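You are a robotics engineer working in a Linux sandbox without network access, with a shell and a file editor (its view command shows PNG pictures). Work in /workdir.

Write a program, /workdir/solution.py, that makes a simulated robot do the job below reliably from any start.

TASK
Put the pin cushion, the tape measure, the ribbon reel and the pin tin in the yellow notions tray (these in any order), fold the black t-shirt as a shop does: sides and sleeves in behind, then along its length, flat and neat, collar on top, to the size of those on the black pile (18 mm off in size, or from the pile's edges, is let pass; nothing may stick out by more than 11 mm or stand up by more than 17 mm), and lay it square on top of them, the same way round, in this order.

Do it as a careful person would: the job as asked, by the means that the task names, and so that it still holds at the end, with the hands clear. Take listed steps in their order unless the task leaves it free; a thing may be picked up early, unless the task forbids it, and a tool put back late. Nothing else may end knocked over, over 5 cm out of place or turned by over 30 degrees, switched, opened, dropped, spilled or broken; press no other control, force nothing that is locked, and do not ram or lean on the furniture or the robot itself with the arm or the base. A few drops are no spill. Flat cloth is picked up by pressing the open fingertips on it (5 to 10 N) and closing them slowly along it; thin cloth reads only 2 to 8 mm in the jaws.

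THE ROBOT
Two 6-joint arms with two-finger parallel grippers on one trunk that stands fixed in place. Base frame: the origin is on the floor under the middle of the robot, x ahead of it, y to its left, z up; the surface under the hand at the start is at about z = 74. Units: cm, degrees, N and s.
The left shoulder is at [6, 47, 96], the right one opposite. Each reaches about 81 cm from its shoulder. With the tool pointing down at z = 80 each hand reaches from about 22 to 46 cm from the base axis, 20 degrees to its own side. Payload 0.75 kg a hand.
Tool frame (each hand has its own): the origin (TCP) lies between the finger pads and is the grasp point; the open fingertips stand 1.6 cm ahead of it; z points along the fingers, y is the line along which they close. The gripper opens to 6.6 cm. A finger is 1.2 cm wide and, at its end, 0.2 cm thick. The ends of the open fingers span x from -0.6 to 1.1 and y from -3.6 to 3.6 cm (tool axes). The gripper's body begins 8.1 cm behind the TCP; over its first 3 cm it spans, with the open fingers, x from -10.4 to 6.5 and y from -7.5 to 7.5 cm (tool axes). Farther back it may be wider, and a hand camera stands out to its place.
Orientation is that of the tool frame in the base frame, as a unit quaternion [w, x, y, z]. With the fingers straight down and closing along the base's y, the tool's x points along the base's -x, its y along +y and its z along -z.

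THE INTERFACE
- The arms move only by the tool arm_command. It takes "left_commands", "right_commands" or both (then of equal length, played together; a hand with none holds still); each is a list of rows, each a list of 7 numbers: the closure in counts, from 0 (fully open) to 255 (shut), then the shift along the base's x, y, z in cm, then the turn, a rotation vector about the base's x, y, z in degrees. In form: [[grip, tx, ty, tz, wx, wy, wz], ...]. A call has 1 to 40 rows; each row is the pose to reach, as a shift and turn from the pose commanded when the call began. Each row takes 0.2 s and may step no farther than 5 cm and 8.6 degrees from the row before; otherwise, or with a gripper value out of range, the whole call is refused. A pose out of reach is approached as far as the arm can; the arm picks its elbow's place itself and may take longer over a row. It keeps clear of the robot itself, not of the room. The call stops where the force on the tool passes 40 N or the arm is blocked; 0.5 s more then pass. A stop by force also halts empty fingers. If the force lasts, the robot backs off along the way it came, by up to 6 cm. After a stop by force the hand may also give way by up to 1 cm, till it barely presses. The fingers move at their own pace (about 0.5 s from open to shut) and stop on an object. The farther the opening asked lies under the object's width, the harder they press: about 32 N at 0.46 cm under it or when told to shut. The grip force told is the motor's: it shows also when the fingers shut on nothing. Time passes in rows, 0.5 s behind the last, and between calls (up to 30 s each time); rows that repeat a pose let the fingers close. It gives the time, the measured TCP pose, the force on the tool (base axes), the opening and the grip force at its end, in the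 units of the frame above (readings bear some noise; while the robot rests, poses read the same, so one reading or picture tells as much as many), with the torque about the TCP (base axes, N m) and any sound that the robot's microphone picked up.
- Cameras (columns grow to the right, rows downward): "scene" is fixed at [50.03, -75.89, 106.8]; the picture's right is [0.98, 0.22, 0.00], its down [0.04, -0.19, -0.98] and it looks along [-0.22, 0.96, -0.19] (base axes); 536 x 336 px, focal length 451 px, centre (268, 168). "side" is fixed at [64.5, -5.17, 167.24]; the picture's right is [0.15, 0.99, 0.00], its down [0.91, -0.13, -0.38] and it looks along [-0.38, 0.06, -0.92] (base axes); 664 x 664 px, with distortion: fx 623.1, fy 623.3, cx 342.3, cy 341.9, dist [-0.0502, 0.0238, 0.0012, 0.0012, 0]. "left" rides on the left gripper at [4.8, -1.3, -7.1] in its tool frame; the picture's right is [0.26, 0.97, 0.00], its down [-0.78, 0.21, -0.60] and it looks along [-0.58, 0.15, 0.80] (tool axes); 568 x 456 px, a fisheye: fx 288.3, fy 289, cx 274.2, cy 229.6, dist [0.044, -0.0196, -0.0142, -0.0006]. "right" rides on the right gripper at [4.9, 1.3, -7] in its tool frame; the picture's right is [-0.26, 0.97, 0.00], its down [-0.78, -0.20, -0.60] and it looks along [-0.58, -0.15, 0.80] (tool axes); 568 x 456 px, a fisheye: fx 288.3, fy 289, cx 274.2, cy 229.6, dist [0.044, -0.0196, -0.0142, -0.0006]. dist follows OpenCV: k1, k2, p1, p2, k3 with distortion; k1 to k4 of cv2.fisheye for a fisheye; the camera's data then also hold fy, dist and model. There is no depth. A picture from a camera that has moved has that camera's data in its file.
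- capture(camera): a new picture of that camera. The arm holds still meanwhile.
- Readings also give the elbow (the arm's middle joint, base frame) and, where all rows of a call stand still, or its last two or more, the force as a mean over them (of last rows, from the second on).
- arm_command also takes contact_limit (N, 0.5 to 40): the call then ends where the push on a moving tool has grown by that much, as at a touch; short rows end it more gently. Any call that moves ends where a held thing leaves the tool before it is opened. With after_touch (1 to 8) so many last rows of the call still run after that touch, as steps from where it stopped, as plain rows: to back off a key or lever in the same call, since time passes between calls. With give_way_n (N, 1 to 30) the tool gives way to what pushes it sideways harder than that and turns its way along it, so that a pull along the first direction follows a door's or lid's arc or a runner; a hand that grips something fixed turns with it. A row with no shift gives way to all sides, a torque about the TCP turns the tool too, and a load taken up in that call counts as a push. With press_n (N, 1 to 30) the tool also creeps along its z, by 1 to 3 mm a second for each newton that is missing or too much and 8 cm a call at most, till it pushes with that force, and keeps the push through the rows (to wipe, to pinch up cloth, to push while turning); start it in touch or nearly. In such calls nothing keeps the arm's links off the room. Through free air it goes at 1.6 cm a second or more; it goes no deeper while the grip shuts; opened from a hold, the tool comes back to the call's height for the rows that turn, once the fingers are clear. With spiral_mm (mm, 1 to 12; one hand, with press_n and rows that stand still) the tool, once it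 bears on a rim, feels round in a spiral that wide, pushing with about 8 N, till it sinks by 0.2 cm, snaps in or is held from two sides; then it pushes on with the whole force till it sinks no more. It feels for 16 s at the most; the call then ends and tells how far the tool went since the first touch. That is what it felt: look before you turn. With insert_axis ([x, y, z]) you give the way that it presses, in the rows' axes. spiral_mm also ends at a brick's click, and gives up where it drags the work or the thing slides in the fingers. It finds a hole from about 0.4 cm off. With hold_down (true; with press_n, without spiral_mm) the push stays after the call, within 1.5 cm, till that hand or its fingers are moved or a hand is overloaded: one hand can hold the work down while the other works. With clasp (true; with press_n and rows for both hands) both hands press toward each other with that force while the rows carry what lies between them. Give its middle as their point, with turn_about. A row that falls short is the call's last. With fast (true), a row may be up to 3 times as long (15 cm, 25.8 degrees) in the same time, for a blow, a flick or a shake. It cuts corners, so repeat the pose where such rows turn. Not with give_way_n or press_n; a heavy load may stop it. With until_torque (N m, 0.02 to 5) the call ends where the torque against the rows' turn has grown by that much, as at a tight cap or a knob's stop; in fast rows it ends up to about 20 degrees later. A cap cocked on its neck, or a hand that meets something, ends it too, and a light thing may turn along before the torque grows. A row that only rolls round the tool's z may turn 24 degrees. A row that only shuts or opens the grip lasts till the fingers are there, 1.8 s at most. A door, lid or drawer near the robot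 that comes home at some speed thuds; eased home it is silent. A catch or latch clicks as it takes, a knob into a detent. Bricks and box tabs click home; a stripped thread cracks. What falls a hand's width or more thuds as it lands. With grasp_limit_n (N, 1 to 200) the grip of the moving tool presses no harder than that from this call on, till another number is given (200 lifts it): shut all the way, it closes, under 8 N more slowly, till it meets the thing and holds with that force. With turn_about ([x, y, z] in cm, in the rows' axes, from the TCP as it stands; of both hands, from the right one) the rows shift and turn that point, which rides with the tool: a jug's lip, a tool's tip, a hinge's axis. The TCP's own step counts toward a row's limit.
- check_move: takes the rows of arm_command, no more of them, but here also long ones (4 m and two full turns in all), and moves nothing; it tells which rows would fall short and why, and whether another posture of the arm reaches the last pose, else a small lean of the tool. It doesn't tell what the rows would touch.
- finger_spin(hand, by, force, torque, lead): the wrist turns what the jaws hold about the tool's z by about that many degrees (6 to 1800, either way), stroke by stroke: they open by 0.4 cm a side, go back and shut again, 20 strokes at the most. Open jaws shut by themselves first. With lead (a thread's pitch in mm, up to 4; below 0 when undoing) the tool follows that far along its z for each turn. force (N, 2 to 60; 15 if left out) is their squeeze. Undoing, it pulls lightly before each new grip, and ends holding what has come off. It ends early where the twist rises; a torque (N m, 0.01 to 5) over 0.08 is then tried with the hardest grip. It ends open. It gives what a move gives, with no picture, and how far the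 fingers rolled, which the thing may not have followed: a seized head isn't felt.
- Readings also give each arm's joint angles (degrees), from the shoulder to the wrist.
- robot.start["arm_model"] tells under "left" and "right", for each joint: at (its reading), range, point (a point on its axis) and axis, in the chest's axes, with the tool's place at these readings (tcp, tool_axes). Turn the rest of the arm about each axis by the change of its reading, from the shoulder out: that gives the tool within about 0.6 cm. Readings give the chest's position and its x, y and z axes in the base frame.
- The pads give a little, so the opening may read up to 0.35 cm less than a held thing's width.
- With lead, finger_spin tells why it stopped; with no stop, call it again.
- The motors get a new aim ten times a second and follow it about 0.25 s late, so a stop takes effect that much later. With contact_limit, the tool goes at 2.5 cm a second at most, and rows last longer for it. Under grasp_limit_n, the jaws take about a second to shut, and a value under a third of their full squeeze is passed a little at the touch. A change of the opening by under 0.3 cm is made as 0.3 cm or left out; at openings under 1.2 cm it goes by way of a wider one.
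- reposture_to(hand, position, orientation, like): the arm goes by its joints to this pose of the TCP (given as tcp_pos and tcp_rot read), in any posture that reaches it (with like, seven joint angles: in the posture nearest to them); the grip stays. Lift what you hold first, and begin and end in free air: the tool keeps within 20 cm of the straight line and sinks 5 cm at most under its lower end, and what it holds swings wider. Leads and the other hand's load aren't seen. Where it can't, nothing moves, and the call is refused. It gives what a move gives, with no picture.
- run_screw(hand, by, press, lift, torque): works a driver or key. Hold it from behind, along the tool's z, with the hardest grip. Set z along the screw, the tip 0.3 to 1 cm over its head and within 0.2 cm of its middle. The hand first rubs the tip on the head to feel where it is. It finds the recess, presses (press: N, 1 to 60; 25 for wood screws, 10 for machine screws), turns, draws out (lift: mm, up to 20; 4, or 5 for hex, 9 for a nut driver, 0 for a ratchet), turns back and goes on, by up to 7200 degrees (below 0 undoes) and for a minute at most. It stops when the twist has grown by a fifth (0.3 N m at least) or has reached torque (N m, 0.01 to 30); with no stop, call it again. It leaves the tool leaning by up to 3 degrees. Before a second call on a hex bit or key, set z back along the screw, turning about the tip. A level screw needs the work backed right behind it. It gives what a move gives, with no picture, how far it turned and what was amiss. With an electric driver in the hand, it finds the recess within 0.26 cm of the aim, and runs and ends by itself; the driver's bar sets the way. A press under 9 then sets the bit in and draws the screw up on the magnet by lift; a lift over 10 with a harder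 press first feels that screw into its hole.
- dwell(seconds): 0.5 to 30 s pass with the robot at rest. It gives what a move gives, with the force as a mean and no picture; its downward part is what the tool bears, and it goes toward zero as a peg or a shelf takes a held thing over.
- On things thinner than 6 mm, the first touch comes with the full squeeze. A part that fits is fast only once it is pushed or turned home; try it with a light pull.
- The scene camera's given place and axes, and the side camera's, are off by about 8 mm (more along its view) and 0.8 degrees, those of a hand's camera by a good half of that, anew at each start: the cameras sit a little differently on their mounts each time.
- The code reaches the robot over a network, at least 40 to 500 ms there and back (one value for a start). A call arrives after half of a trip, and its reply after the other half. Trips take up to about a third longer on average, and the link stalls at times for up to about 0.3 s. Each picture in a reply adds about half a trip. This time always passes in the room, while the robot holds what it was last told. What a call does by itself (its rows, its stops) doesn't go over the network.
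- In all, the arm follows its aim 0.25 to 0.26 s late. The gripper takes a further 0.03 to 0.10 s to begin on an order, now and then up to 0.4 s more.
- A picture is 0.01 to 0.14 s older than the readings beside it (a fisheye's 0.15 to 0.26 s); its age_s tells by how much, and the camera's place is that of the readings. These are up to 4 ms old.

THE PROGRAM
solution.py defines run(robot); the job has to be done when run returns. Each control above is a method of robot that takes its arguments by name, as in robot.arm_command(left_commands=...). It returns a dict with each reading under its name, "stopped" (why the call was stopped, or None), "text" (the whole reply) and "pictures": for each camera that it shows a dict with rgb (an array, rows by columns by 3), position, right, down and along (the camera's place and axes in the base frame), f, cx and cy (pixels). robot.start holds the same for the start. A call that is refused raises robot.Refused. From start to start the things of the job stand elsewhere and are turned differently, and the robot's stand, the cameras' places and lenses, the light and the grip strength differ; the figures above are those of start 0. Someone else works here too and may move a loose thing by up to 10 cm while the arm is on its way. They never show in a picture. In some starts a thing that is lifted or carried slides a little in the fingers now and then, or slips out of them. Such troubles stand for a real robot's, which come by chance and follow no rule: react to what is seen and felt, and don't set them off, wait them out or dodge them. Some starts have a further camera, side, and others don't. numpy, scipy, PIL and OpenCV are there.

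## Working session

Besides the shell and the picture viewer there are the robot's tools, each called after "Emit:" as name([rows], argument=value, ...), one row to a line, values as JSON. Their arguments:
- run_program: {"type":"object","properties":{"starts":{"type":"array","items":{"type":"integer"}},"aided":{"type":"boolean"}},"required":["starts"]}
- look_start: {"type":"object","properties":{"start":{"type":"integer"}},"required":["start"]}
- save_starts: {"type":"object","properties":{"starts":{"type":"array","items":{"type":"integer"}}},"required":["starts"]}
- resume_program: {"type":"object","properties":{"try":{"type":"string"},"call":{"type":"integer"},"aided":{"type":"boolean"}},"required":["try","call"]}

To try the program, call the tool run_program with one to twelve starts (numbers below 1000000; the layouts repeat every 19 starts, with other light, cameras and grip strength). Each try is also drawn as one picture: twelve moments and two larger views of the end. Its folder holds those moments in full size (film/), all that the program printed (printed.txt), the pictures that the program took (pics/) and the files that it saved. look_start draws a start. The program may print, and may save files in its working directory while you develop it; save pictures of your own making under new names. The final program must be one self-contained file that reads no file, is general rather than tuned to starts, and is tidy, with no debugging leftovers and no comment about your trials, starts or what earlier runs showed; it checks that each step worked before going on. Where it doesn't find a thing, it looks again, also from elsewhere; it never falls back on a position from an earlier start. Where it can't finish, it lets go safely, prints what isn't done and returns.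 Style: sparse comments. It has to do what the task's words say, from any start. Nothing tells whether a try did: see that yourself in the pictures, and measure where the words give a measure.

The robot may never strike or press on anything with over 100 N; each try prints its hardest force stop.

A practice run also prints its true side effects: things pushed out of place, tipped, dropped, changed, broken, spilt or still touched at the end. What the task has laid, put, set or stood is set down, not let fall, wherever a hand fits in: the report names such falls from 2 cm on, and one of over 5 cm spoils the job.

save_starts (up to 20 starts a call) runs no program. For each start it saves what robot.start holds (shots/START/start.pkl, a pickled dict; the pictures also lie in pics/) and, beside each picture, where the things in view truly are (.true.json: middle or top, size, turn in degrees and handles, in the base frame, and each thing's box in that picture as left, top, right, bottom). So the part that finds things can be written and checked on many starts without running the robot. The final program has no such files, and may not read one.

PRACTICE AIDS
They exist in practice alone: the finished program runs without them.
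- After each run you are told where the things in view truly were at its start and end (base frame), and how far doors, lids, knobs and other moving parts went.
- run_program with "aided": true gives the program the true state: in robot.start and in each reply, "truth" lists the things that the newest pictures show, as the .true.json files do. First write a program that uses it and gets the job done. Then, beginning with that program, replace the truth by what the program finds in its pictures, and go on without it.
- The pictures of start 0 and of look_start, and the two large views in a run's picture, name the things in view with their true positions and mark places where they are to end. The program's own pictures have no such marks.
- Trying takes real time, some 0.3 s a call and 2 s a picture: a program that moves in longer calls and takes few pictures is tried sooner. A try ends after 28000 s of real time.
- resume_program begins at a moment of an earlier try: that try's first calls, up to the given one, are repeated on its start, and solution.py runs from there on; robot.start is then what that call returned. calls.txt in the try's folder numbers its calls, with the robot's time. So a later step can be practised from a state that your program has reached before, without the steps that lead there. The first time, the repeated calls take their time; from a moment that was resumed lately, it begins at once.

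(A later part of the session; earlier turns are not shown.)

```bash
cd /workdir; cat dev/d_a_pile.py dev/f_main.py dev/dbg.py dev/build.sh
```

```text
# ---------------------------------------------------------------- the pile

SLAB, RIM, GYRATION = 2.07, 1.2, 10.2


def outline(chart, mask):
    contour = max(cv2.findContours(mask.astype(np.uint8), cv2.RETR_EXTERNAL, cv2.CHAIN_APPROX_NONE)[0], key=len)
    return chart.xy[contour[:, 0, 1], contour[:, 0, 0]]


def long_axis(points):
    return heading(np.linalg.eigh(np.cov(points.T))[1][:, -1])


def fit_rectangle(layers, pose, size, give):
    """Pose (x, y, heading) and size of the rectangle that the nearest of each point's layers lies on."""
    def misses(v):
        off = off_square(layers, v[:2], v[2], v[3:] / 2).min(0)
        return np.r_[np.sign(off) * np.sqrt(np.log1p((off / 0.5) ** 2)), (v[:2] - pose[:2]), (v[3:] - size) / give]

    v = least_squares(misses, np.r_[pose, size], max_nfev=40).x
    return v[:3], v[3:]


def pushed(pose, size, face, lever, slant, travel, opening=JAWS):
    """The pile's pose, and the fingers' place and heading, after a push that far right of a face's middle."""
    half = np.where(face % 2, size[1], size[0]) / 2 + RIM
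    turn = np.degrees(travel * (lever * np.cos(np.radians(slant)) - half * np.sin(np.radians(slant))) / GYRATION ** 2)
    way = pose[..., 2] + 90 * face + turn
    middle = pose[..., :2] + (travel * np.sinc(turn / 360))[..., None] * along(way + slant - turn / 2)
    lever = np.clip(lever, opening / 2 - 7.9, 7.9 - opening / 2)
    fingers = middle - half[..., None] * along(way) - lever[..., None] * along(way + 90)
    return np.concatenate([middle, (pose[..., 2] + turn)[..., None]], -1), fingers, way


def strain(hand, fingers, way):
    """The price of a push in a heading: some where the fingers have to lean, much where they cannot get to."""
    offset = fingers - SHOULDER[hand][:2]
    reach = np.linalg.norm(offset, axis=-1)
    limit = 61.5 + np.clip(4.5 + 13 * (offset * along(way)).sum(-1) / reach, 0, 4.5)
    return 0.12 * np.maximum(reach - 59.5, 0) + 0.4 * np.maximum(np.maximum(reach - limit, 29.5 - fingers[..., 0]), 0) ** 2


class Pile:
    """The pile is beyond the left hand's reach, so it is slid to where both hands can lay the shirt on it, and back."""

    def __init__(self, arms, eyes, near, pose):
        self.arms, self.eyes, self.near = arms, eyes, near
        self.pose, self.size, self.height = np.array(pose, float), np.array([22.6, 20.2]), 3 * SLAB
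        self.home, self.print, self.mark, self.beside, self.overhang = None, None, None, None, 0.0
        self.clearance, self.barred = 0.0, []
        self.station = np.array([np.clip(39, near + 9, near + 19), -6, 0])

    def corners(self):
        return self.pose[:2] + turned(SQUARE * self.size / 2, self.pose[2])

    def sight(self):
        """From a picture from above: the pile's outline and its print, and a function that places such points at a height."""
        yaw = radial("right", self.pose) - 10
        picture, = self.eyes.look({"right": (at(self.pose[:2] - 7 * along(yaw), TABLE + 37), tool(yaw, -6))})
        chart = Chart.around(self.pose, 32, 0.2)
        colour, seen = picture.top(chart, TABLE)
        seen &= chart.x > self.near + 0.5
        if self.beside:
            seen &= off_square(chart.xy, *self.beside) > 0.6
        solid = ndimage.binary_fill_holes(chart.grown(chart.grown(dark(colour) & seen, 0.8), -0.8))
        blobs = chart.blobs(chart.grown(chart.grown(solid, -1.5), 1.5), 150)
        if not blobs:
            raise Trouble("the pile is not to be seen")
        blob = min(blobs, key=lambda b: norm(chart.xy[b].mean(0) - self.pose[:2]))
        edge = outline(chart, blob)
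        bright = chart.grown(blob, -1.0) & seen & (shade(colour) > 1.25 * np.median(shade(colour)[blob]))
        patches = chart.blobs(chart.grown(chart.grown(bright, -0.6), 0.6), 15)
        foot, high = picture.place[:2], picture.place[2] - TABLE
        return (edge[chart.sample(chart.grown(seen, -0.8), edge) > 0.5], chart.xy[patches[0]] if patches else [],
                lambda points, z: foot + (points - foot) * (1 - z / high))

    def measure(self):
        """Fits the pile's box to its outline, and notes the place and the axis of the print on top."""
        for _ in range(3):
            before = self.pose
            edge, patch, raised = self.sight()
            layers = np.array([raised(edge, z) for z in (1.0, self.height / 2, self.height - 0.8)])
            middle, _, yaw = cv2.minAreaRect(layers[1].astype(np.float32))
            axis = before[2] + wrap(long_axis(patch) - before[2], 180) if len(patch) else before[2]
            self.print = np.r_[raised(patch, self.height).mean(0), axis] if len(patch) else None
            guess = np.r_[middle, axis + wrap(yaw - axis, 90)] if self.top() is self.pose else self.top()
            self.pose, size = fit_rectangle(layers, guess, self.size + self.overhang, 0.4 if self.home is None else 0.02)
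            self.size = size - self.overhang
            if norm(self.pose[:2] - before[:2]) < 4:
                break

    def find(self):
        """Measures the pile where it stands; the print lies toward the fold, away from the collar."""
        self.measure()
        if self.print is not None:
            if (self.print[:2] - self.pose[:2]) @ along(self.pose[2]) > 0:
                self.pose[2] = wrap(self.pose[2] + 180)
            self.mark = np.r_[turned(self.print[:2] - self.pose[:2], -self.pose[2]), wrap(self.print[2] - self.pose[2], 180)]
        self.home = self.pose.copy()

    def top(self):
        """The pose of the top shirt, told by its print."""
        if self.mark is None or self.print is None:
            return self.pose
        yaw = self.pose[2] + wrap(self.print[2] - self.mark[2] - self.pose[2], 180)
        return np.r_[self.print[:2] - turned(self.mark[:2], yaw), yaw]

    def options(self, poses, pushes, goal):
        """For each pose and push: the pose that it leads to, its price, and the hand that makes it."""
        face, lever, slant, travel = pushes.T
        strains = np.zeros((2, len(poses), len(pushes)))
        for share in (0, 0.5, 1):
            ends, fingers, way = pushed(poses[:, None], self.size, face, lever, slant, share * travel)
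            strains = np.maximum(strains, [strain(h, fingers - 2 * (share == 0) * along(way), way) for h in HANDS])
        strains[0] += 100 * (self.arms.grip["left"] == SHUT)
        astray = (ends[..., 0] < min(self.near + 14, goal[0] - 2)) | (ends[..., 1] > max(goal[1], self.pose[1]) + 3)
        astray |= ends[..., 1] < min(goal[1], self.pose[1]) - 5
        if self.beside:
            astray |= (ends[..., 1] > -28) & (ends[..., 0] + 0.13 * np.abs(ends[..., 2]) > max(goal[0] + 3, self.pose[0] * (self.pose[1] > -28)))
        price = 1 + (0.015 + 0.0005 * abs(slant)) * travel + ((ends[..., 2] - poses[:, 2:]) / 100) ** 2 + strains.min(0)
        price += 0.06 * np.maximum(ends[..., 0] - goal[0] - 5, 0) + 50 * astray
        return ends, price, 1 - strains[::-1].argmin(0)

    def plan(self, goal, leeway):
        """The first push (hand, face, lever, slant, travel) on the cheapest way to a pose; None if no push is worth making."""
        def left_over(poses):
            return 1.5 * ((wrap(poses - goal) / leeway) ** 2).sum(-1)

        cell = leeway / 2
        travels = cell[0] * np.array([1, 2, 3, 4.5, 6, 8, 10.5, 14])
        pushes = np.array(list(product(range(4), np.linspace(-6.9, 6.9, 7), (-14, 0, 14), travels)))
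        pushes = pushes[abs(pushed(np.zeros(3), self.size, *pushes.T)[0][:, 2]) < 75]
        poses, costs, firsts = self.pose[None], np.zeros(1), np.zeros((1, 0))
        best, least, visited = None, left_over(self.pose), []
        for depth in range(9):
            ends, price, hands = self.options(poses, pushes, goal)
            for face, lever in self.barred * (depth == 0):
                price += 50 * (pushes[:, 0] == face) * (abs(pushes[:, 1] - lever) < 3)
            firsts = np.repeat(firsts, len(pushes), 0) if depth else np.c_[hands[0], pushes]
            poses, costs = ends.reshape(-1, 3), (costs[:, None] + price).ravel()
            total = costs + left_over(poses)
            if total.min() < least:
                best, least = firsts[total.argmin()], total.min()
            keep = np.flatnonzero((costs + 1 < least) & (costs < costs.min() + 4))
            keep = keep[np.argsort(costs[keep])]
            cells, cheapest = np.unique(np.round(wrap(poses[keep] - goal) / cell) @ [1, 1e3, 1e6], return_index=True)
            keep = keep[cheapest[~np.isin(cells, visited)]]
            keep, visited = keep[np.argsort(total[keep])[:2500]], np.r_[visited, cells]
            if not len(keep):
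                break
            poses, costs, firsts = poses[keep], costs[keep], firsts[keep]
        return None if best is None else (HANDS[int(best[0])], *best[1:])

    def push(self, hand, face, lever, slant, travel):
        """Pushes with the flanks of both open fingers, tips below the lowest shirt's rim, which also keeps the shirts in line."""
        arms = self.arms
        opening = JAWS
        for _ in range(2):
            ends, fingers, ways = pushed(self.pose, self.size, face, lever, slant, np.linspace(0, travel, 9), opening)
            fingers, ways = np.vstack([fingers[0] - 3 * along(ways[0]), fingers]), np.r_[ways[0], ways]
            flip = 180 * (abs(wrap(ways[5] - radial(hand, fingers[5]))) > 110)
            rots = [leaning(hand, at(xy, TABLE), tool(way + flip, 17, way)) for xy, way in zip(fingers, ways)]
            slopes = np.abs([rot.as_matrix()[2, :2] for rot in rots])
            opening = min(opening, 0.45 / (slopes[:, 1].max() + 1e-6))
        low = [TABLE + 0.4 + np.clip(0.015 * (50 - distance(hand, xy)), 0, 0.25) + self.clearance for xy in fingers]
        path = [(at(xy, z + slope @ [0.9, opening / 2]), rot, counts(opening)) for xy, z, rot, slope in zip(fingers, low, rots, slopes)]
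        start, rot, _ = path[0]
        free = arms.move({hand: [(at(start, TABLE + 18), rot, counts(opening)), (start + 3 * UP, rot, None), path[0]]})
        rise = 0.3 + arms.force(hand)[2] / arms.stiffness(hand) if arms.force(hand)[2] > 4.5 else 0
        free = free and rise < 1.3 and arms.move({hand: [(p + rise * UP, r, g) for p, r, g in path[not rise:]]}, step=1.4, turn=4, rest=1)
        self.clearance = min(0.7 * self.clearance + 0.3 * (rise > 0 or not free), 0.6)
        self.barred = [] if free else self.barred + [(face, lever)]
        got = int(np.linalg.norm(fingers - arms.tip(hand)[:2], axis=1).argmin())
        self.last = arms.tip(hand), ways[got], opening
        end = arms.aim[hand][0] - at(2.5 * along(ways[got]), -0.3)
        arms.move({hand: [(end, None, None), (at(end, TABLE + 17), None, None)]})
        if hand == "left":
            arms.rest(hand)
        self.pose = ends[max(got - 1, 0)]
        self.measure()

    def slide(self, goal, leeway):
        """Pushes the pile to a pose; returns how many times the leeway is left."""
        self.barred = []
        for _ in range(14):
            push = self.plan(goal, leeway)
            if push is None or len(self.barred) > 3:
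                break
            self.push(*push)
        return norm(wrap(self.pose - goal) / leeway)

    def fetch(self):
        """Brings the pile before the robot, with its collars away."""
        if self.home is None:
            self.find()
        else:
            self.measure()
        if self.slide(self.station, np.array([2, 4, 8])) > 2.2:
            raise Trouble("the pile could not be slid within reach")

    def topped(self, size):
        """Notes that one more shirt, of that size, lies on the pile."""
        self.overhang, self.height, self.mark = np.maximum(size - self.size, 0), self.height + SLAB, None

    def put_back(self):
        if self.home is not None:
            self.measure()
            self.slide(self.home, np.array([4, 4, 16]))
            if self.slide(self.home, np.array([0.9, 0.9, 3.5])) > 5:
                raise Trouble("the pile could not be slid back to its place")


# ---------------------------------------------------------------- the job

def attempt(arms, what, step):
    """Does a step and takes the hands clear; if it fails, says so and returns False."""
    try:
        try:
            step()
        finally:
            arms.withdraw()
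    except Exception as trouble:
        log("FAILED", what, __import__("traceback").format_exc())
        print("Not done: %s (%s)" % (what, trouble))
        return False
    return True


def work(arms):
    eyes = Eyes(arms)
    pictures = eyes.calibrate()
    near, left_end = table_edges(pictures)
    notions = Notions(arms, eyes, pictures, near, left_end)
    shirt = Stacker(arms, eyes, notions, pictures, near, left_end)
    keep(arms=arms, eyes=eyes, notions=notions, cloth=shirt, pile=shirt.pile)
    arms.rest("right")
    if attempt(arms, "putting the notions in the tray, and all that follows", notions.clear_away):
        attempt(arms, "folding the shirt and laying it on the pile", shirt.stack)
        attempt(arms, "putting the pile back", shirt.pile.put_back)
    if attempt(arms, "putting the tray back", notions.put_back_tray):
        attempt(arms, "keeping the notions in the tray", lambda: notions.clear_away(aside=False))
    log("END"); shirt.pile.sight()
    side_shot(arms)
    side_shot(arms, "scene")


def run(robot):
    arms = Arms(robot)
    attempt(arms, "finding the things, and all that follows", lambda: work(arms))


import time as _time, pickle as _pickle
_T0 = _time.time()
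_N = [0]
_DATA = []
_TRUTH = {}
_LAST = []
def _fmt(x):
    if isinstance(x, (np.ndarray, float, np.floating)): return np.round(x, 2).tolist()
    if isinstance(x, (tuple, list)): return [_fmt(v) for v in x]
    if isinstance(x, dict): return {k: _fmt(v) for k, v in x.items()}
    return x
def log(*a):
    with open("log.txt", "a") as f:
        print("[%4.0f]" % (_time.time() - _T0), *[_fmt(x) for x in a], file=f)
def _keep(name, *what):
    with open(name, "ab") as f:
        _pickle.dump(what, f)
_play0 = Arms.play
_STATE = {}
def _snapshot():
    out = {}
    for k, o in _STATE.items():
        out[k] = (type(o).__name__, {a: v for a, v in vars(o).items() if a not in ("robot", "arms", "eyes", "clear", "check", "mask", "pictures", "seen", "fold", "notions", "pile") and (a, k) != ("print", "cloth")})
        d = out[k][1]
        if "reply" in d: d["reply"] = {a: v for a, v in d["reply"].items() if a not in ("pictures", "truth", "text", "arm_model")}
        if "chart" in d: c = d["chart"]; d["chart"] = (c.x[0, 0], c.x[-1, 0] + c.cell / 2, c.y[0, 0], c.y[0, -1] + c.cell / 2, c.cell)
    try: _pickle.dumps(out)
    except Exception as e: return log("NOSNAP", e)
    _keep("state.pkl", _N[0], out)
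def restore(robot, **classes):
    import base64
    _, name, (n, state, (e, cl)) = min(_pickle.loads(base64.b64decode(_RESUME)), key=lambda r: abs(r[0] - robot.start["time_s"]))
    _LAST.append(name); globals()["WHICH"] = name; _LAST.clear(); log("RESUME", name, robot.start["time_s"], _time.time())
    _N[0] = n
    _keep("calib.pkl", e, cl)
    for k, (cls, d) in state.items():
        o = _STATE[k] = object.__new__(classes.get(k) or globals()[cls])
        vars(o).update(d)
        if "chart" in d: o.chart = Chart(*d["chart"])
    for k, o in _STATE.items():
        if k != "arms": o.arms = _STATE["arms"]
        if k not in ("arms", "eyes"): o.eyes = _STATE["eyes"]
    _STATE["cloth"].pile, _STATE["cloth"].notions = _STATE["pile"], _STATE["notions"]
    for k, d in {"arms": dict(level={h: 0.0 for h in HANDS}, touches={h: [] for h in HANDS}), "cloth": dict(misses=0), "pile": dict(clearance=0.0, barred=[]), "notions": dict(barred=[])}.items():
        for a, v in d.items(): vars(_STATE[k]).setdefault(a, v)
    vars(_STATE["pile"]).setdefault("overhang", 0.0)
    vars(_STATE["cloth"]).setdefault("lays", 0)
    vars(_STATE["pile"]).setdefault("mark", None)
    vars(_STATE["pile"]).setdefault("print", None)
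    _STATE["arms"].robot = robot
    vars(_STATE["arms"]).setdefault("unsure", set(HANDS))
    _STATE["eyes"].clear = {h: cv2.imdecode(np.frombuffer(c, np.uint8), 0) for h, c in cl.items()}
    return _STATE
def keep(**k):
    _STATE.update(k)
    log("table", k["cloth"].near, k["notions"].aside, "pile", k["pile"].pose, "tray", k["notions"].tray)
def _play1(self, rows, options):
    before = dict(self.sent)
    ok = _play0(self, rows, options)
    _N[0] += 1
    for h in rows[-1]:
        p, r = self.aim[h]
        log("#%d t=%.1f" % (_N[0], self.reply["time_s"]), h[0], len(rows), "to", np.round(p, 1), "tilt %d" % np.degrees(np.arccos(min(1, -r.as_matrix()[2, 2]))), "err", np.round(self.tip(h) - p, 1),
            "F", np.round(self.reply[h + "_force"]).astype(int), "w", self.width(h), options or "", self.reply["stopped"] or "", "" if ok else "NOTOK")
    if not ok or "out of reach" in self.reply["text"] or "sound" in self.reply["text"]:
        log("TEXT", [l for l in self.reply["text"].split("\n") if not l.startswith(("left_", "right_", "chest", "time_s", "left j", "right j"))])
    _keep("moves.pkl", _N[0], before, rows, {k: v for k, v in self.reply.items() if k not in ("pictures", "truth")}, dict(self.sent), dict(self.grip))
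    _snapshot()
    return ok
Arms.play = _play1
def _shot1(self, hand):
    reply = self.arms.robot.capture(camera=hand)
    _LAST[:] = reply.get("truth", [])
    _N[0] += 1
    for t in reply.get("truth", []):
        _TRUTH[t["name"]] = t
    t = [x for x in reply.get("truth", []) if x["name"] == "black t-shirt"]
    log("#%d pic" % _N[0], hand, t and {k: t[0].get(k) for k in ("own_corners", "neck", "lies_open", "top_z")} or "")
    _keep("shots.pkl", _N[0], hand, {k: v for k, v in reply["pictures"][hand].items() if k != "rgb"}, self.arms.reading(hand), reply.get("truth"))
    return Picture(reply["pictures"][hand], hand, *self.arms.reading(hand))
Eyes.shot = _shot1
_fit0 = fit_errors
def fit_errors(pictures, clear):
    e, n = _fit0(pictures, clear)
    log("calib", n, e)
    _keep("calib.pkl", e, {h: cv2.imencode(".png", c)[1].tobytes() for h, c in clear.items()})
    return e, n
def side_shot(arms, cam="side"):
    reply = arms.robot.capture(camera=cam)
    _N[0] += 1
    for t in reply.get("truth", []):
        _TRUTH[t["name"]] = t
    t = [x for x in reply.get("truth", []) if x["name"] == "black t-shirt"]
    log("#%d pic" % _N[0], cam, t and {k: t[0].get(k) for k in ("own_corners", "neck", "lies_open", "top_z")} or "")
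_measure0, _push0 = Pile.measure, Pile.push
def _measure1(self):
    p = _measure0(self)
    log("PILE", self.pose, self.size, np.r_[getattr(self, 'last', (0, 0))], [t["centre"][:2] + [t["yaw"] + 90] for t in sorted(_LAST, key=lambda t: t.get("centre", [0] * 3)[2]) if "folded" in t["name"]])
    return p
def _push1(self, *a):
    log("PUSH", a[1:], "expect", pushed(self.pose, self.size, *a[1:])[0])
    _push0(self, *a)
Pile.measure, Pile.push = _measure1, _push1
#!/bin/sh
cd /workdir/dev
cat a_motion.py b_vision.py c_notions.py $(ls d_*.py e_*.py f_*.py 2>/dev/null) dbg.py "$@" > ../solution.py
python -m py_compile ../solution.py
```

```bash
cd /workdir; cat dev/b_vision.py; cat tmp/dv.py; cat tmp/df.py; cat tmp/sub.py
```

```text
# ---------------------------------------------------------------- cameras

class Chart:
    """A grid over a part of the table, indexed [x, y]."""

    def __init__(self, x0, x1, y0, y1, cell):
        self.origin, self.cell = np.array([x0, y0], float), cell
        self.xy = np.stack(np.meshgrid(np.arange(x0, x1, cell), np.arange(y0, y1, cell), indexing="ij"), -1)
        self.x, self.y = self.xy[..., 0], self.xy[..., 1]

    @classmethod
    def around(cls, p, half, cell):
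        return cls(p[0] - half, p[0] + half, p[1] - half, p[1] + half, cell)

    def disc(self, radius):
        n = int(round(radius / self.cell))
        return (np.hypot(*np.mgrid[-n:n + 1, -n:n + 1]) <= n + 0.3).astype(np.uint8)

    def grown(self, mask, by):
        change = cv2.dilate if by > 0 else cv2.erode
        return change(mask.astype(np.uint8), self.disc(abs(by))) > 0

    def area(self, mask):
        return float(mask.sum()) * self.cell ** 2

    def blobs(self, mask, least):
        """The connected parts of a mask with their holes filled, largest first."""
        labels, count = ndimage.label(mask)
        sizes = np.bincount(labels.ravel(), minlength=count + 1)[1:] * self.cell ** 2
        return [ndimage.binary_fill_holes(labels == i + 1) for i in np.argsort(-sizes) if sizes[i] >= least]

    def box(self, mask):
        """Middle, heading of the longer side, length and width of the smallest rectangle round a mask."""
        middle, (a, b), angle = cv2.minAreaRect(self.xy[mask].astype(np.float32))
        return np.array(middle), wrap(angle + 90 * (b > a), 180), max(a, b) + self.cell, min(a, b) + self.cell

    def sample(self, image, points):
        index = (np.asarray(points, float) - self.origin) / self.cell
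        return ndimage.map_coordinates(image.astype(float), np.moveaxis(index, -1, 0), order=1, mode="nearest")


class Picture:
    """A picture from a hand's fisheye camera."""

    def __init__(self, data, hand, tip, rot):
        self.hand, self.rgb = hand, np.ascontiguousarray(data["rgb"])
        self.focal, self.centre = np.array([data["f"], data["fy"]]), np.array([data["cx"], data["cy"]]) - 0.5
        self.lens = np.r_[np.asarray(data["dist"])[::-1], 1.0]
        self.read_place = np.array(data["position"], float)
        self.read_axes = np.array([data["right"], data["down"], data["along"]], float)
        turn, shift = Posture(hand, tip, rot).response(self.read_place)
        mount = rot.as_matrix()
        self.turn, self.shift = np.hstack([turn, np.radians(mount), 0 * mount]), np.hstack([shift, 0 * mount, mount])

    def correct(self, errors):
        """errors: six joint offsets, then the turn and the shift of the camera on its mount."""
        self.place = self.read_place + self.shift @ errors
        self.axes = Rot.from_rotvec(self.turn @ errors).apply(self.read_axes)

    def prepare(self, errors, clear):
        self.correct(errors)
        self.clear, self.white = clear, np.ones(3, np.float32)
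        colour, seen = self.top(Chart(32, 80, -80, 45, 1.5), TABLE)
        colour = colour[seen & (colour.min(-1) > 0.55 * colour.max(-1))]
        if len(colour):
            bright = colour.sum(1)
            self.white = np.median(colour[bright >= 0.7 * np.percentile(bright, 90)], axis=0)
        return self

    def pixels(self, points):
        p = (points - self.place) @ self.axes.T
        r = np.hypot(p[..., 0], p[..., 1]) + 1e-9
        angle = np.arctan2(r, p[..., 2])
        scale = np.where(angle < 1.25, angle * np.polyval(self.lens, angle ** 2), 9.0) / r
        return p[..., :2] * scale[..., None] * self.focal + self.centre

    def rays(self, pixels):
        p = (pixels - self.centre) / self.focal
        angle = r = np.hypot(p[:, 0], p[:, 1]) + 1e-9
        for _ in range(12):
            angle = r / np.polyval(self.lens, angle ** 2)
        return np.c_[p * (np.sin(angle) / r)[:, None], np.cos(angle)]

    def top(self, chart, z):
        """The view from above of the plane at height z: colours relative to the table's, and what is in sight."""
        uv = self.pixels(np.dstack([chart.xy, np.full(chart.x.shape, z)])).astype(np.float32)
        colour = cv2.remap(self.rgb, uv, None, cv2.INTER_LINEAR).astype(np.float32) / self.white
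        return colour, cv2.remap(self.clear, uv, None, cv2.INTER_NEAREST) > 0


def matched_rays(pictures, clear):
    """Pairs of pictures and the rays, in camera axes, of features that both show."""
    sift, features = cv2.SIFT_create(600, contrastThreshold=0.02), []
    for p in pictures:
        points, codes = sift.detectAndCompute(cv2.cvtColor(p.rgb, cv2.COLOR_RGB2GRAY), clear[p.hand])
        if len(points) > 5:
            codes = np.sqrt(codes / codes.sum(1, keepdims=True))
            features.append((pictures.index(p), p.rays(np.array([k.pt for k in points])), codes))
    pairs, rays = [], []
    for (i, rays_i, codes_i), (j, rays_j, codes_j) in combinations(features, 2):
        if norm(pictures[i].read_place - pictures[j].read_place) > 4:
            gap = np.sqrt(np.maximum(2 - 2 * codes_i @ codes_j.T, 0))
            best = gap.argmin(1)
            first, second = np.partition(gap, 1, axis=1)[:, :2].T
            for k in np.flatnonzero((first < 0.75 * second) & (gap.argmin(0)[best] == np.arange(len(best)))):
                pairs.append((i, j))
                rays.append((rays_i[k], rays_j[best[k]]))
    return np.array(pairs, int).reshape(-1, 2), np.array(rays).reshape(-1, 2, 3)


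def fit_errors(pictures, clear):
    """The errors of joints and camera mounts that make matched rays meet, and how many then do."""
    pairs, rays = matched_rays(pictures, clear)
    spread = np.tile([0.5, 0.4, 0.6, 2, 2, 2, 0.4, 0.4, 0.4, 0.3, 0.3, 0.3], 2)

    def misses(errors):
        for p in pictures:
            p.correct(errors.reshape(2, 12)[HANDS.index(p.hand)])
        places, axes = np.array([p.place for p in pictures]), np.array([p.axes for p in pictures])
        a, b = np.einsum("nki,nkij->knj", rays, axes[pairs])
        base = places[pairs[:, 0]] - places[pairs[:, 1]]
        na, nb = np.cross(base, a), np.cross(base, b)
        return pictures[0].focal[0] * (na * b).sum(1) / np.sqrt((na * na + nb * nb).sum(1))

    def cost(errors, scale):
        miss = misses(errors) / scale
        return np.r_[0.7 * np.sign(miss) * np.sqrt(np.log1p(miss ** 2)), errors / spread]

    errors = np.zeros(24)
    for scale in (8, 4, 2, 1, 0.6):
        errors = least_squares(cost, errors, args=(scale,), max_nfev=6).x
    return dict(zip(HANDS, errors.reshape(2, 12))), int((np.abs(misses(errors)) < 1).sum())


class Eyes:
    """Takes pictures with the hands' cameras, which it first calibrates together with the arms."""

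    TOUR = [((38, 52, 104), 10, -5, 10), ((46, 40, 96), -50, 15, 20), ((40, 30, 108), 20, -15, 20),
            ((45, 22, 100), 60, -10, 60), ((30, 18, 94), -20, 25, -20), ((40, 20, 93), -100, 0, 0),
            ((44, 18, 97), -60, -12, -60), ((33, 14, 112), -15, 0, 0)]

    def __init__(self, arms):
        self.arms = arms

    def shot(self, hand):
        return Picture(self.arms.robot.capture(camera=hand)["pictures"][hand], hand, *self.arms.reading(hand))

    def calibrate(self):
        pictures = []
        for lift in (0, 5):
            for (x, y, z), yaw, tilt, toward in self.TOUR:
                self.arms.move({h: [((x, s * y, z + lift), tool(s * yaw, tilt, s * toward), OPEN)]
                                for h, s in SIDE.items()}, rest=3)
                pictures += [self.shot(h) for h in HANDS]
            self.clear = {h: self.past_fingers([p.rgb for p in pictures if p.hand == h]) for h in HANDS}
            self.errors, matches = fit_errors(pictures, self.clear)
            if matches > 250:
                break
        self.arms.offsets = {h: self.errors[h][:6] for h in HANDS}
        return [p.prepare(self.errors[p.hand], self.clear[p.hand]) for p in pictures]

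    @staticmethod
    def past_fingers(images):
        """The pixels that the open fingers and the lens's rim leave free: those are dark in all pictures."""
        grey = [cv2.GaussianBlur(image.max(2), (0, 0), 1.2) for image in images]
        brightest = np.max([g / np.percentile(g, 90) for g in grey], axis=0)
        blind = cv2.dilate((brightest < 0.55).astype(np.uint8), np.ones((9, 9)))
        blind[[0, 1, -2, -1], :] = blind[:, [0, 1, -2, -1]] = 1
        return 1 - blind

    def picture(self, hand):
        return self.shot(hand).prepare(self.errors[hand], self.clear[hand])

    def look(self, poses):
        """Brings the open hands to poses {hand: (tip, rot)} and takes a picture with each."""
        self.arms.move({h: [(p, r, OPEN)] for h, (p, r) in poses.items()}, rest=2)
        return [self.picture(h) for h in poses]

    def look_at(self, hand, xy, height, yaw):
        """A picture from a camera about that high over the table, with xy between the fingers."""
        return self.look({hand: (at(xy - 0.1 * height * along(yaw), TABLE + height - 9), tool(yaw))})[0]


def shade(colour):
    return colour.mean(-1)


def pale(colour):
    return (shade(colour) > 0.6) & (colour.min(-1) > 0.75 * colour.max(-1))


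def dark(colour):
    return (shade(colour) < 0.56) & (colour.max(-1) - colour.min(-1) < 0.17)


def votes(pictures, chart, z, test):
    """For each cell, the share of the pictures that see it in which it passes the test, and their number."""
    views = [p.top(chart, z) for p in pictures]
    count = np.sum([seen for _, seen in views], axis=0)
    return np.sum([test(colour) & seen for colour, seen in views], axis=0) / np.maximum(count, 1), count


def table_edges(pictures):
    """x of the table's near edge and y of its left end."""
    chart = Chart(14, 80, -45, 56, 0.25)
    share, count = votes(pictures, chart, TABLE, lambda colour: ~dark(colour))
    top, seen = (share > 0.6) & (count > 0), count > 0
    middle = np.abs(chart.y[0]) < 40
    rows = top[:, middle].sum(1) / np.maximum(seen[:, middle].sum(1), 1)
    off = np.flatnonzero((rows < 0.3) & (chart.x[:, 0] < 42))
    near = chart.x[off[-1] + 1, 0] if len(off) else chart.x[0, 0]
    deep = chart.x[:, 0] > near + 4
    columns = top[deep].sum(0) / np.maximum(seen[deep].sum(0), 1)
    off = np.flatnonzero((columns < 0.4) & (chart.y[0] > 30))
    return near, chart.y[0, off[0] if len(off) else -1]
exec(open('tmp/ld.py').read())
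D=pickle.load(open('tmp/ds.pkl','rb'))
def mk(o):
    c=object.__new__(Stacker); c.near=near=o['near']; c.chart=Chart(near+.3,near+58,-55,48,.3); n=np.prod(o['shape'])
    c.mask,c.print,c.seen=[np.unpackbits(o[k])[:n].reshape(o['shape'])>0 for k in ('mask','print','seen')]
    return c
def draw(o,c,extra=None):
    im=np.where(c.mask[...,None],np.array([120,120,120],np.uint8),np.uint8(255)); im[c.print]=(0,220,255); im=np.ascontiguousarray(im[::-1,::-1])
    for i,q in enumerate(o['marks']): cv2.putText(im,'0123N'[i],tuple((px(c.chart,q)+[-4,4]).tolist()),0,.5,(0,160,0) if i in (0,3) else (255,0,200),2)
    if extra: extra(im)
    im=np.ascontiguousarray(im[35:,40:290]); cv2.putText(im,'%s:%d %s'%(o['run'][1:3]+o['run'][9:],o['k'],' '.join('%.0f'%s for s in o['spans'])),(2,12),0,.42,(255,0,0))
    return im
if __name__=='__main__' and len(sys.argv)>1 and sys.argv[1]=='show':
    cv2.imwrite('tmp/a.png',tile([draw(o,mk(o)) for o in D if o['spans']],7))
exec(open('tmp/dv.py').read())
def bay(c,a,b):
    """depth of the deepest bay between a and b (far side)"""
    e=outline(c.chart,c.mask); 
    f=Frame(a,heading(b-a)); p=f.local(e)
    return p
rows=[]
for o in D:
    if not o['spans']: continue
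    c=mk(o); tips={h:c.extreme([-0.4,s]) for h,s in SIDE.items()}
    fold=Frame((tips['left']+tips['right'])/2,heading(tips['left']-tips['right'])-90)
    far=c.extreme(along(fold.yaw)); ahead,left=fold.local(far); hand='left' if left>0 else 'right'
    P=fold.local(c.chart.xy[c.mask]); ys=np.arange(-26,26.1,.5); prof=np.array([P[np.abs(P[:,1]-y)<.3,0].max(initial=-5) for y in ys])
    e=outline(c.chart,c.mask); ring=np.round(e*10).astype(np.int32)[:,None]
    hull=cv2.convexHull(ring,returnPoints=False); df=cv2.convexityDefects(ring,np.sort(hull,0)[::-1])[:,0]
    dn=dfar=0
    for a,b,m,dep in df:
        dep=dep/2560; q=fold.local(e[m]); 
        if max(fold.local(e[a])[0],fold.local(e[b])[0])<8: continue
        if (q[1]-left)*np.sign(left)>-3 : dn=max(dn,dep)
        else: dfar=max(dfar,dep)
    M=o['marks']; lab=lambda p:'0123N'[np.argmin(np.linalg.norm(M-p,axis=1))]
    kinds=lab(tips[hand])+lab(far)+lab(tips[other(hand)])
    good=kinds[1] in '23' and kinds[2] in '23' and kinds[1]!=kinds[2]
    rows.append((good,'%s:%d %s span %.0f ahead %.0f left %3.0f  near %.0f other %.0f  dn %.1f df %.1f print %.0f'%(o['run'],o['k'],kinds,norm(tips['left']-tips['right']),ahead,left,norm(far-tips[hand]),norm(far-tips[other(hand)]),dn,dfar,c.chart.area(c.print))))
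for g,r in sorted(rows): print(g,r)
def sub(f, a, b, n=1):
    s=open('/workdir/dev/'+f).read()
    assert s.count(a)>=1, (f,a)
    assert n is None or s.count(a)==n, (f,a,s.count(a))
    open('/workdir/dev/'+f,'w').write(s.replace(a,b))
```

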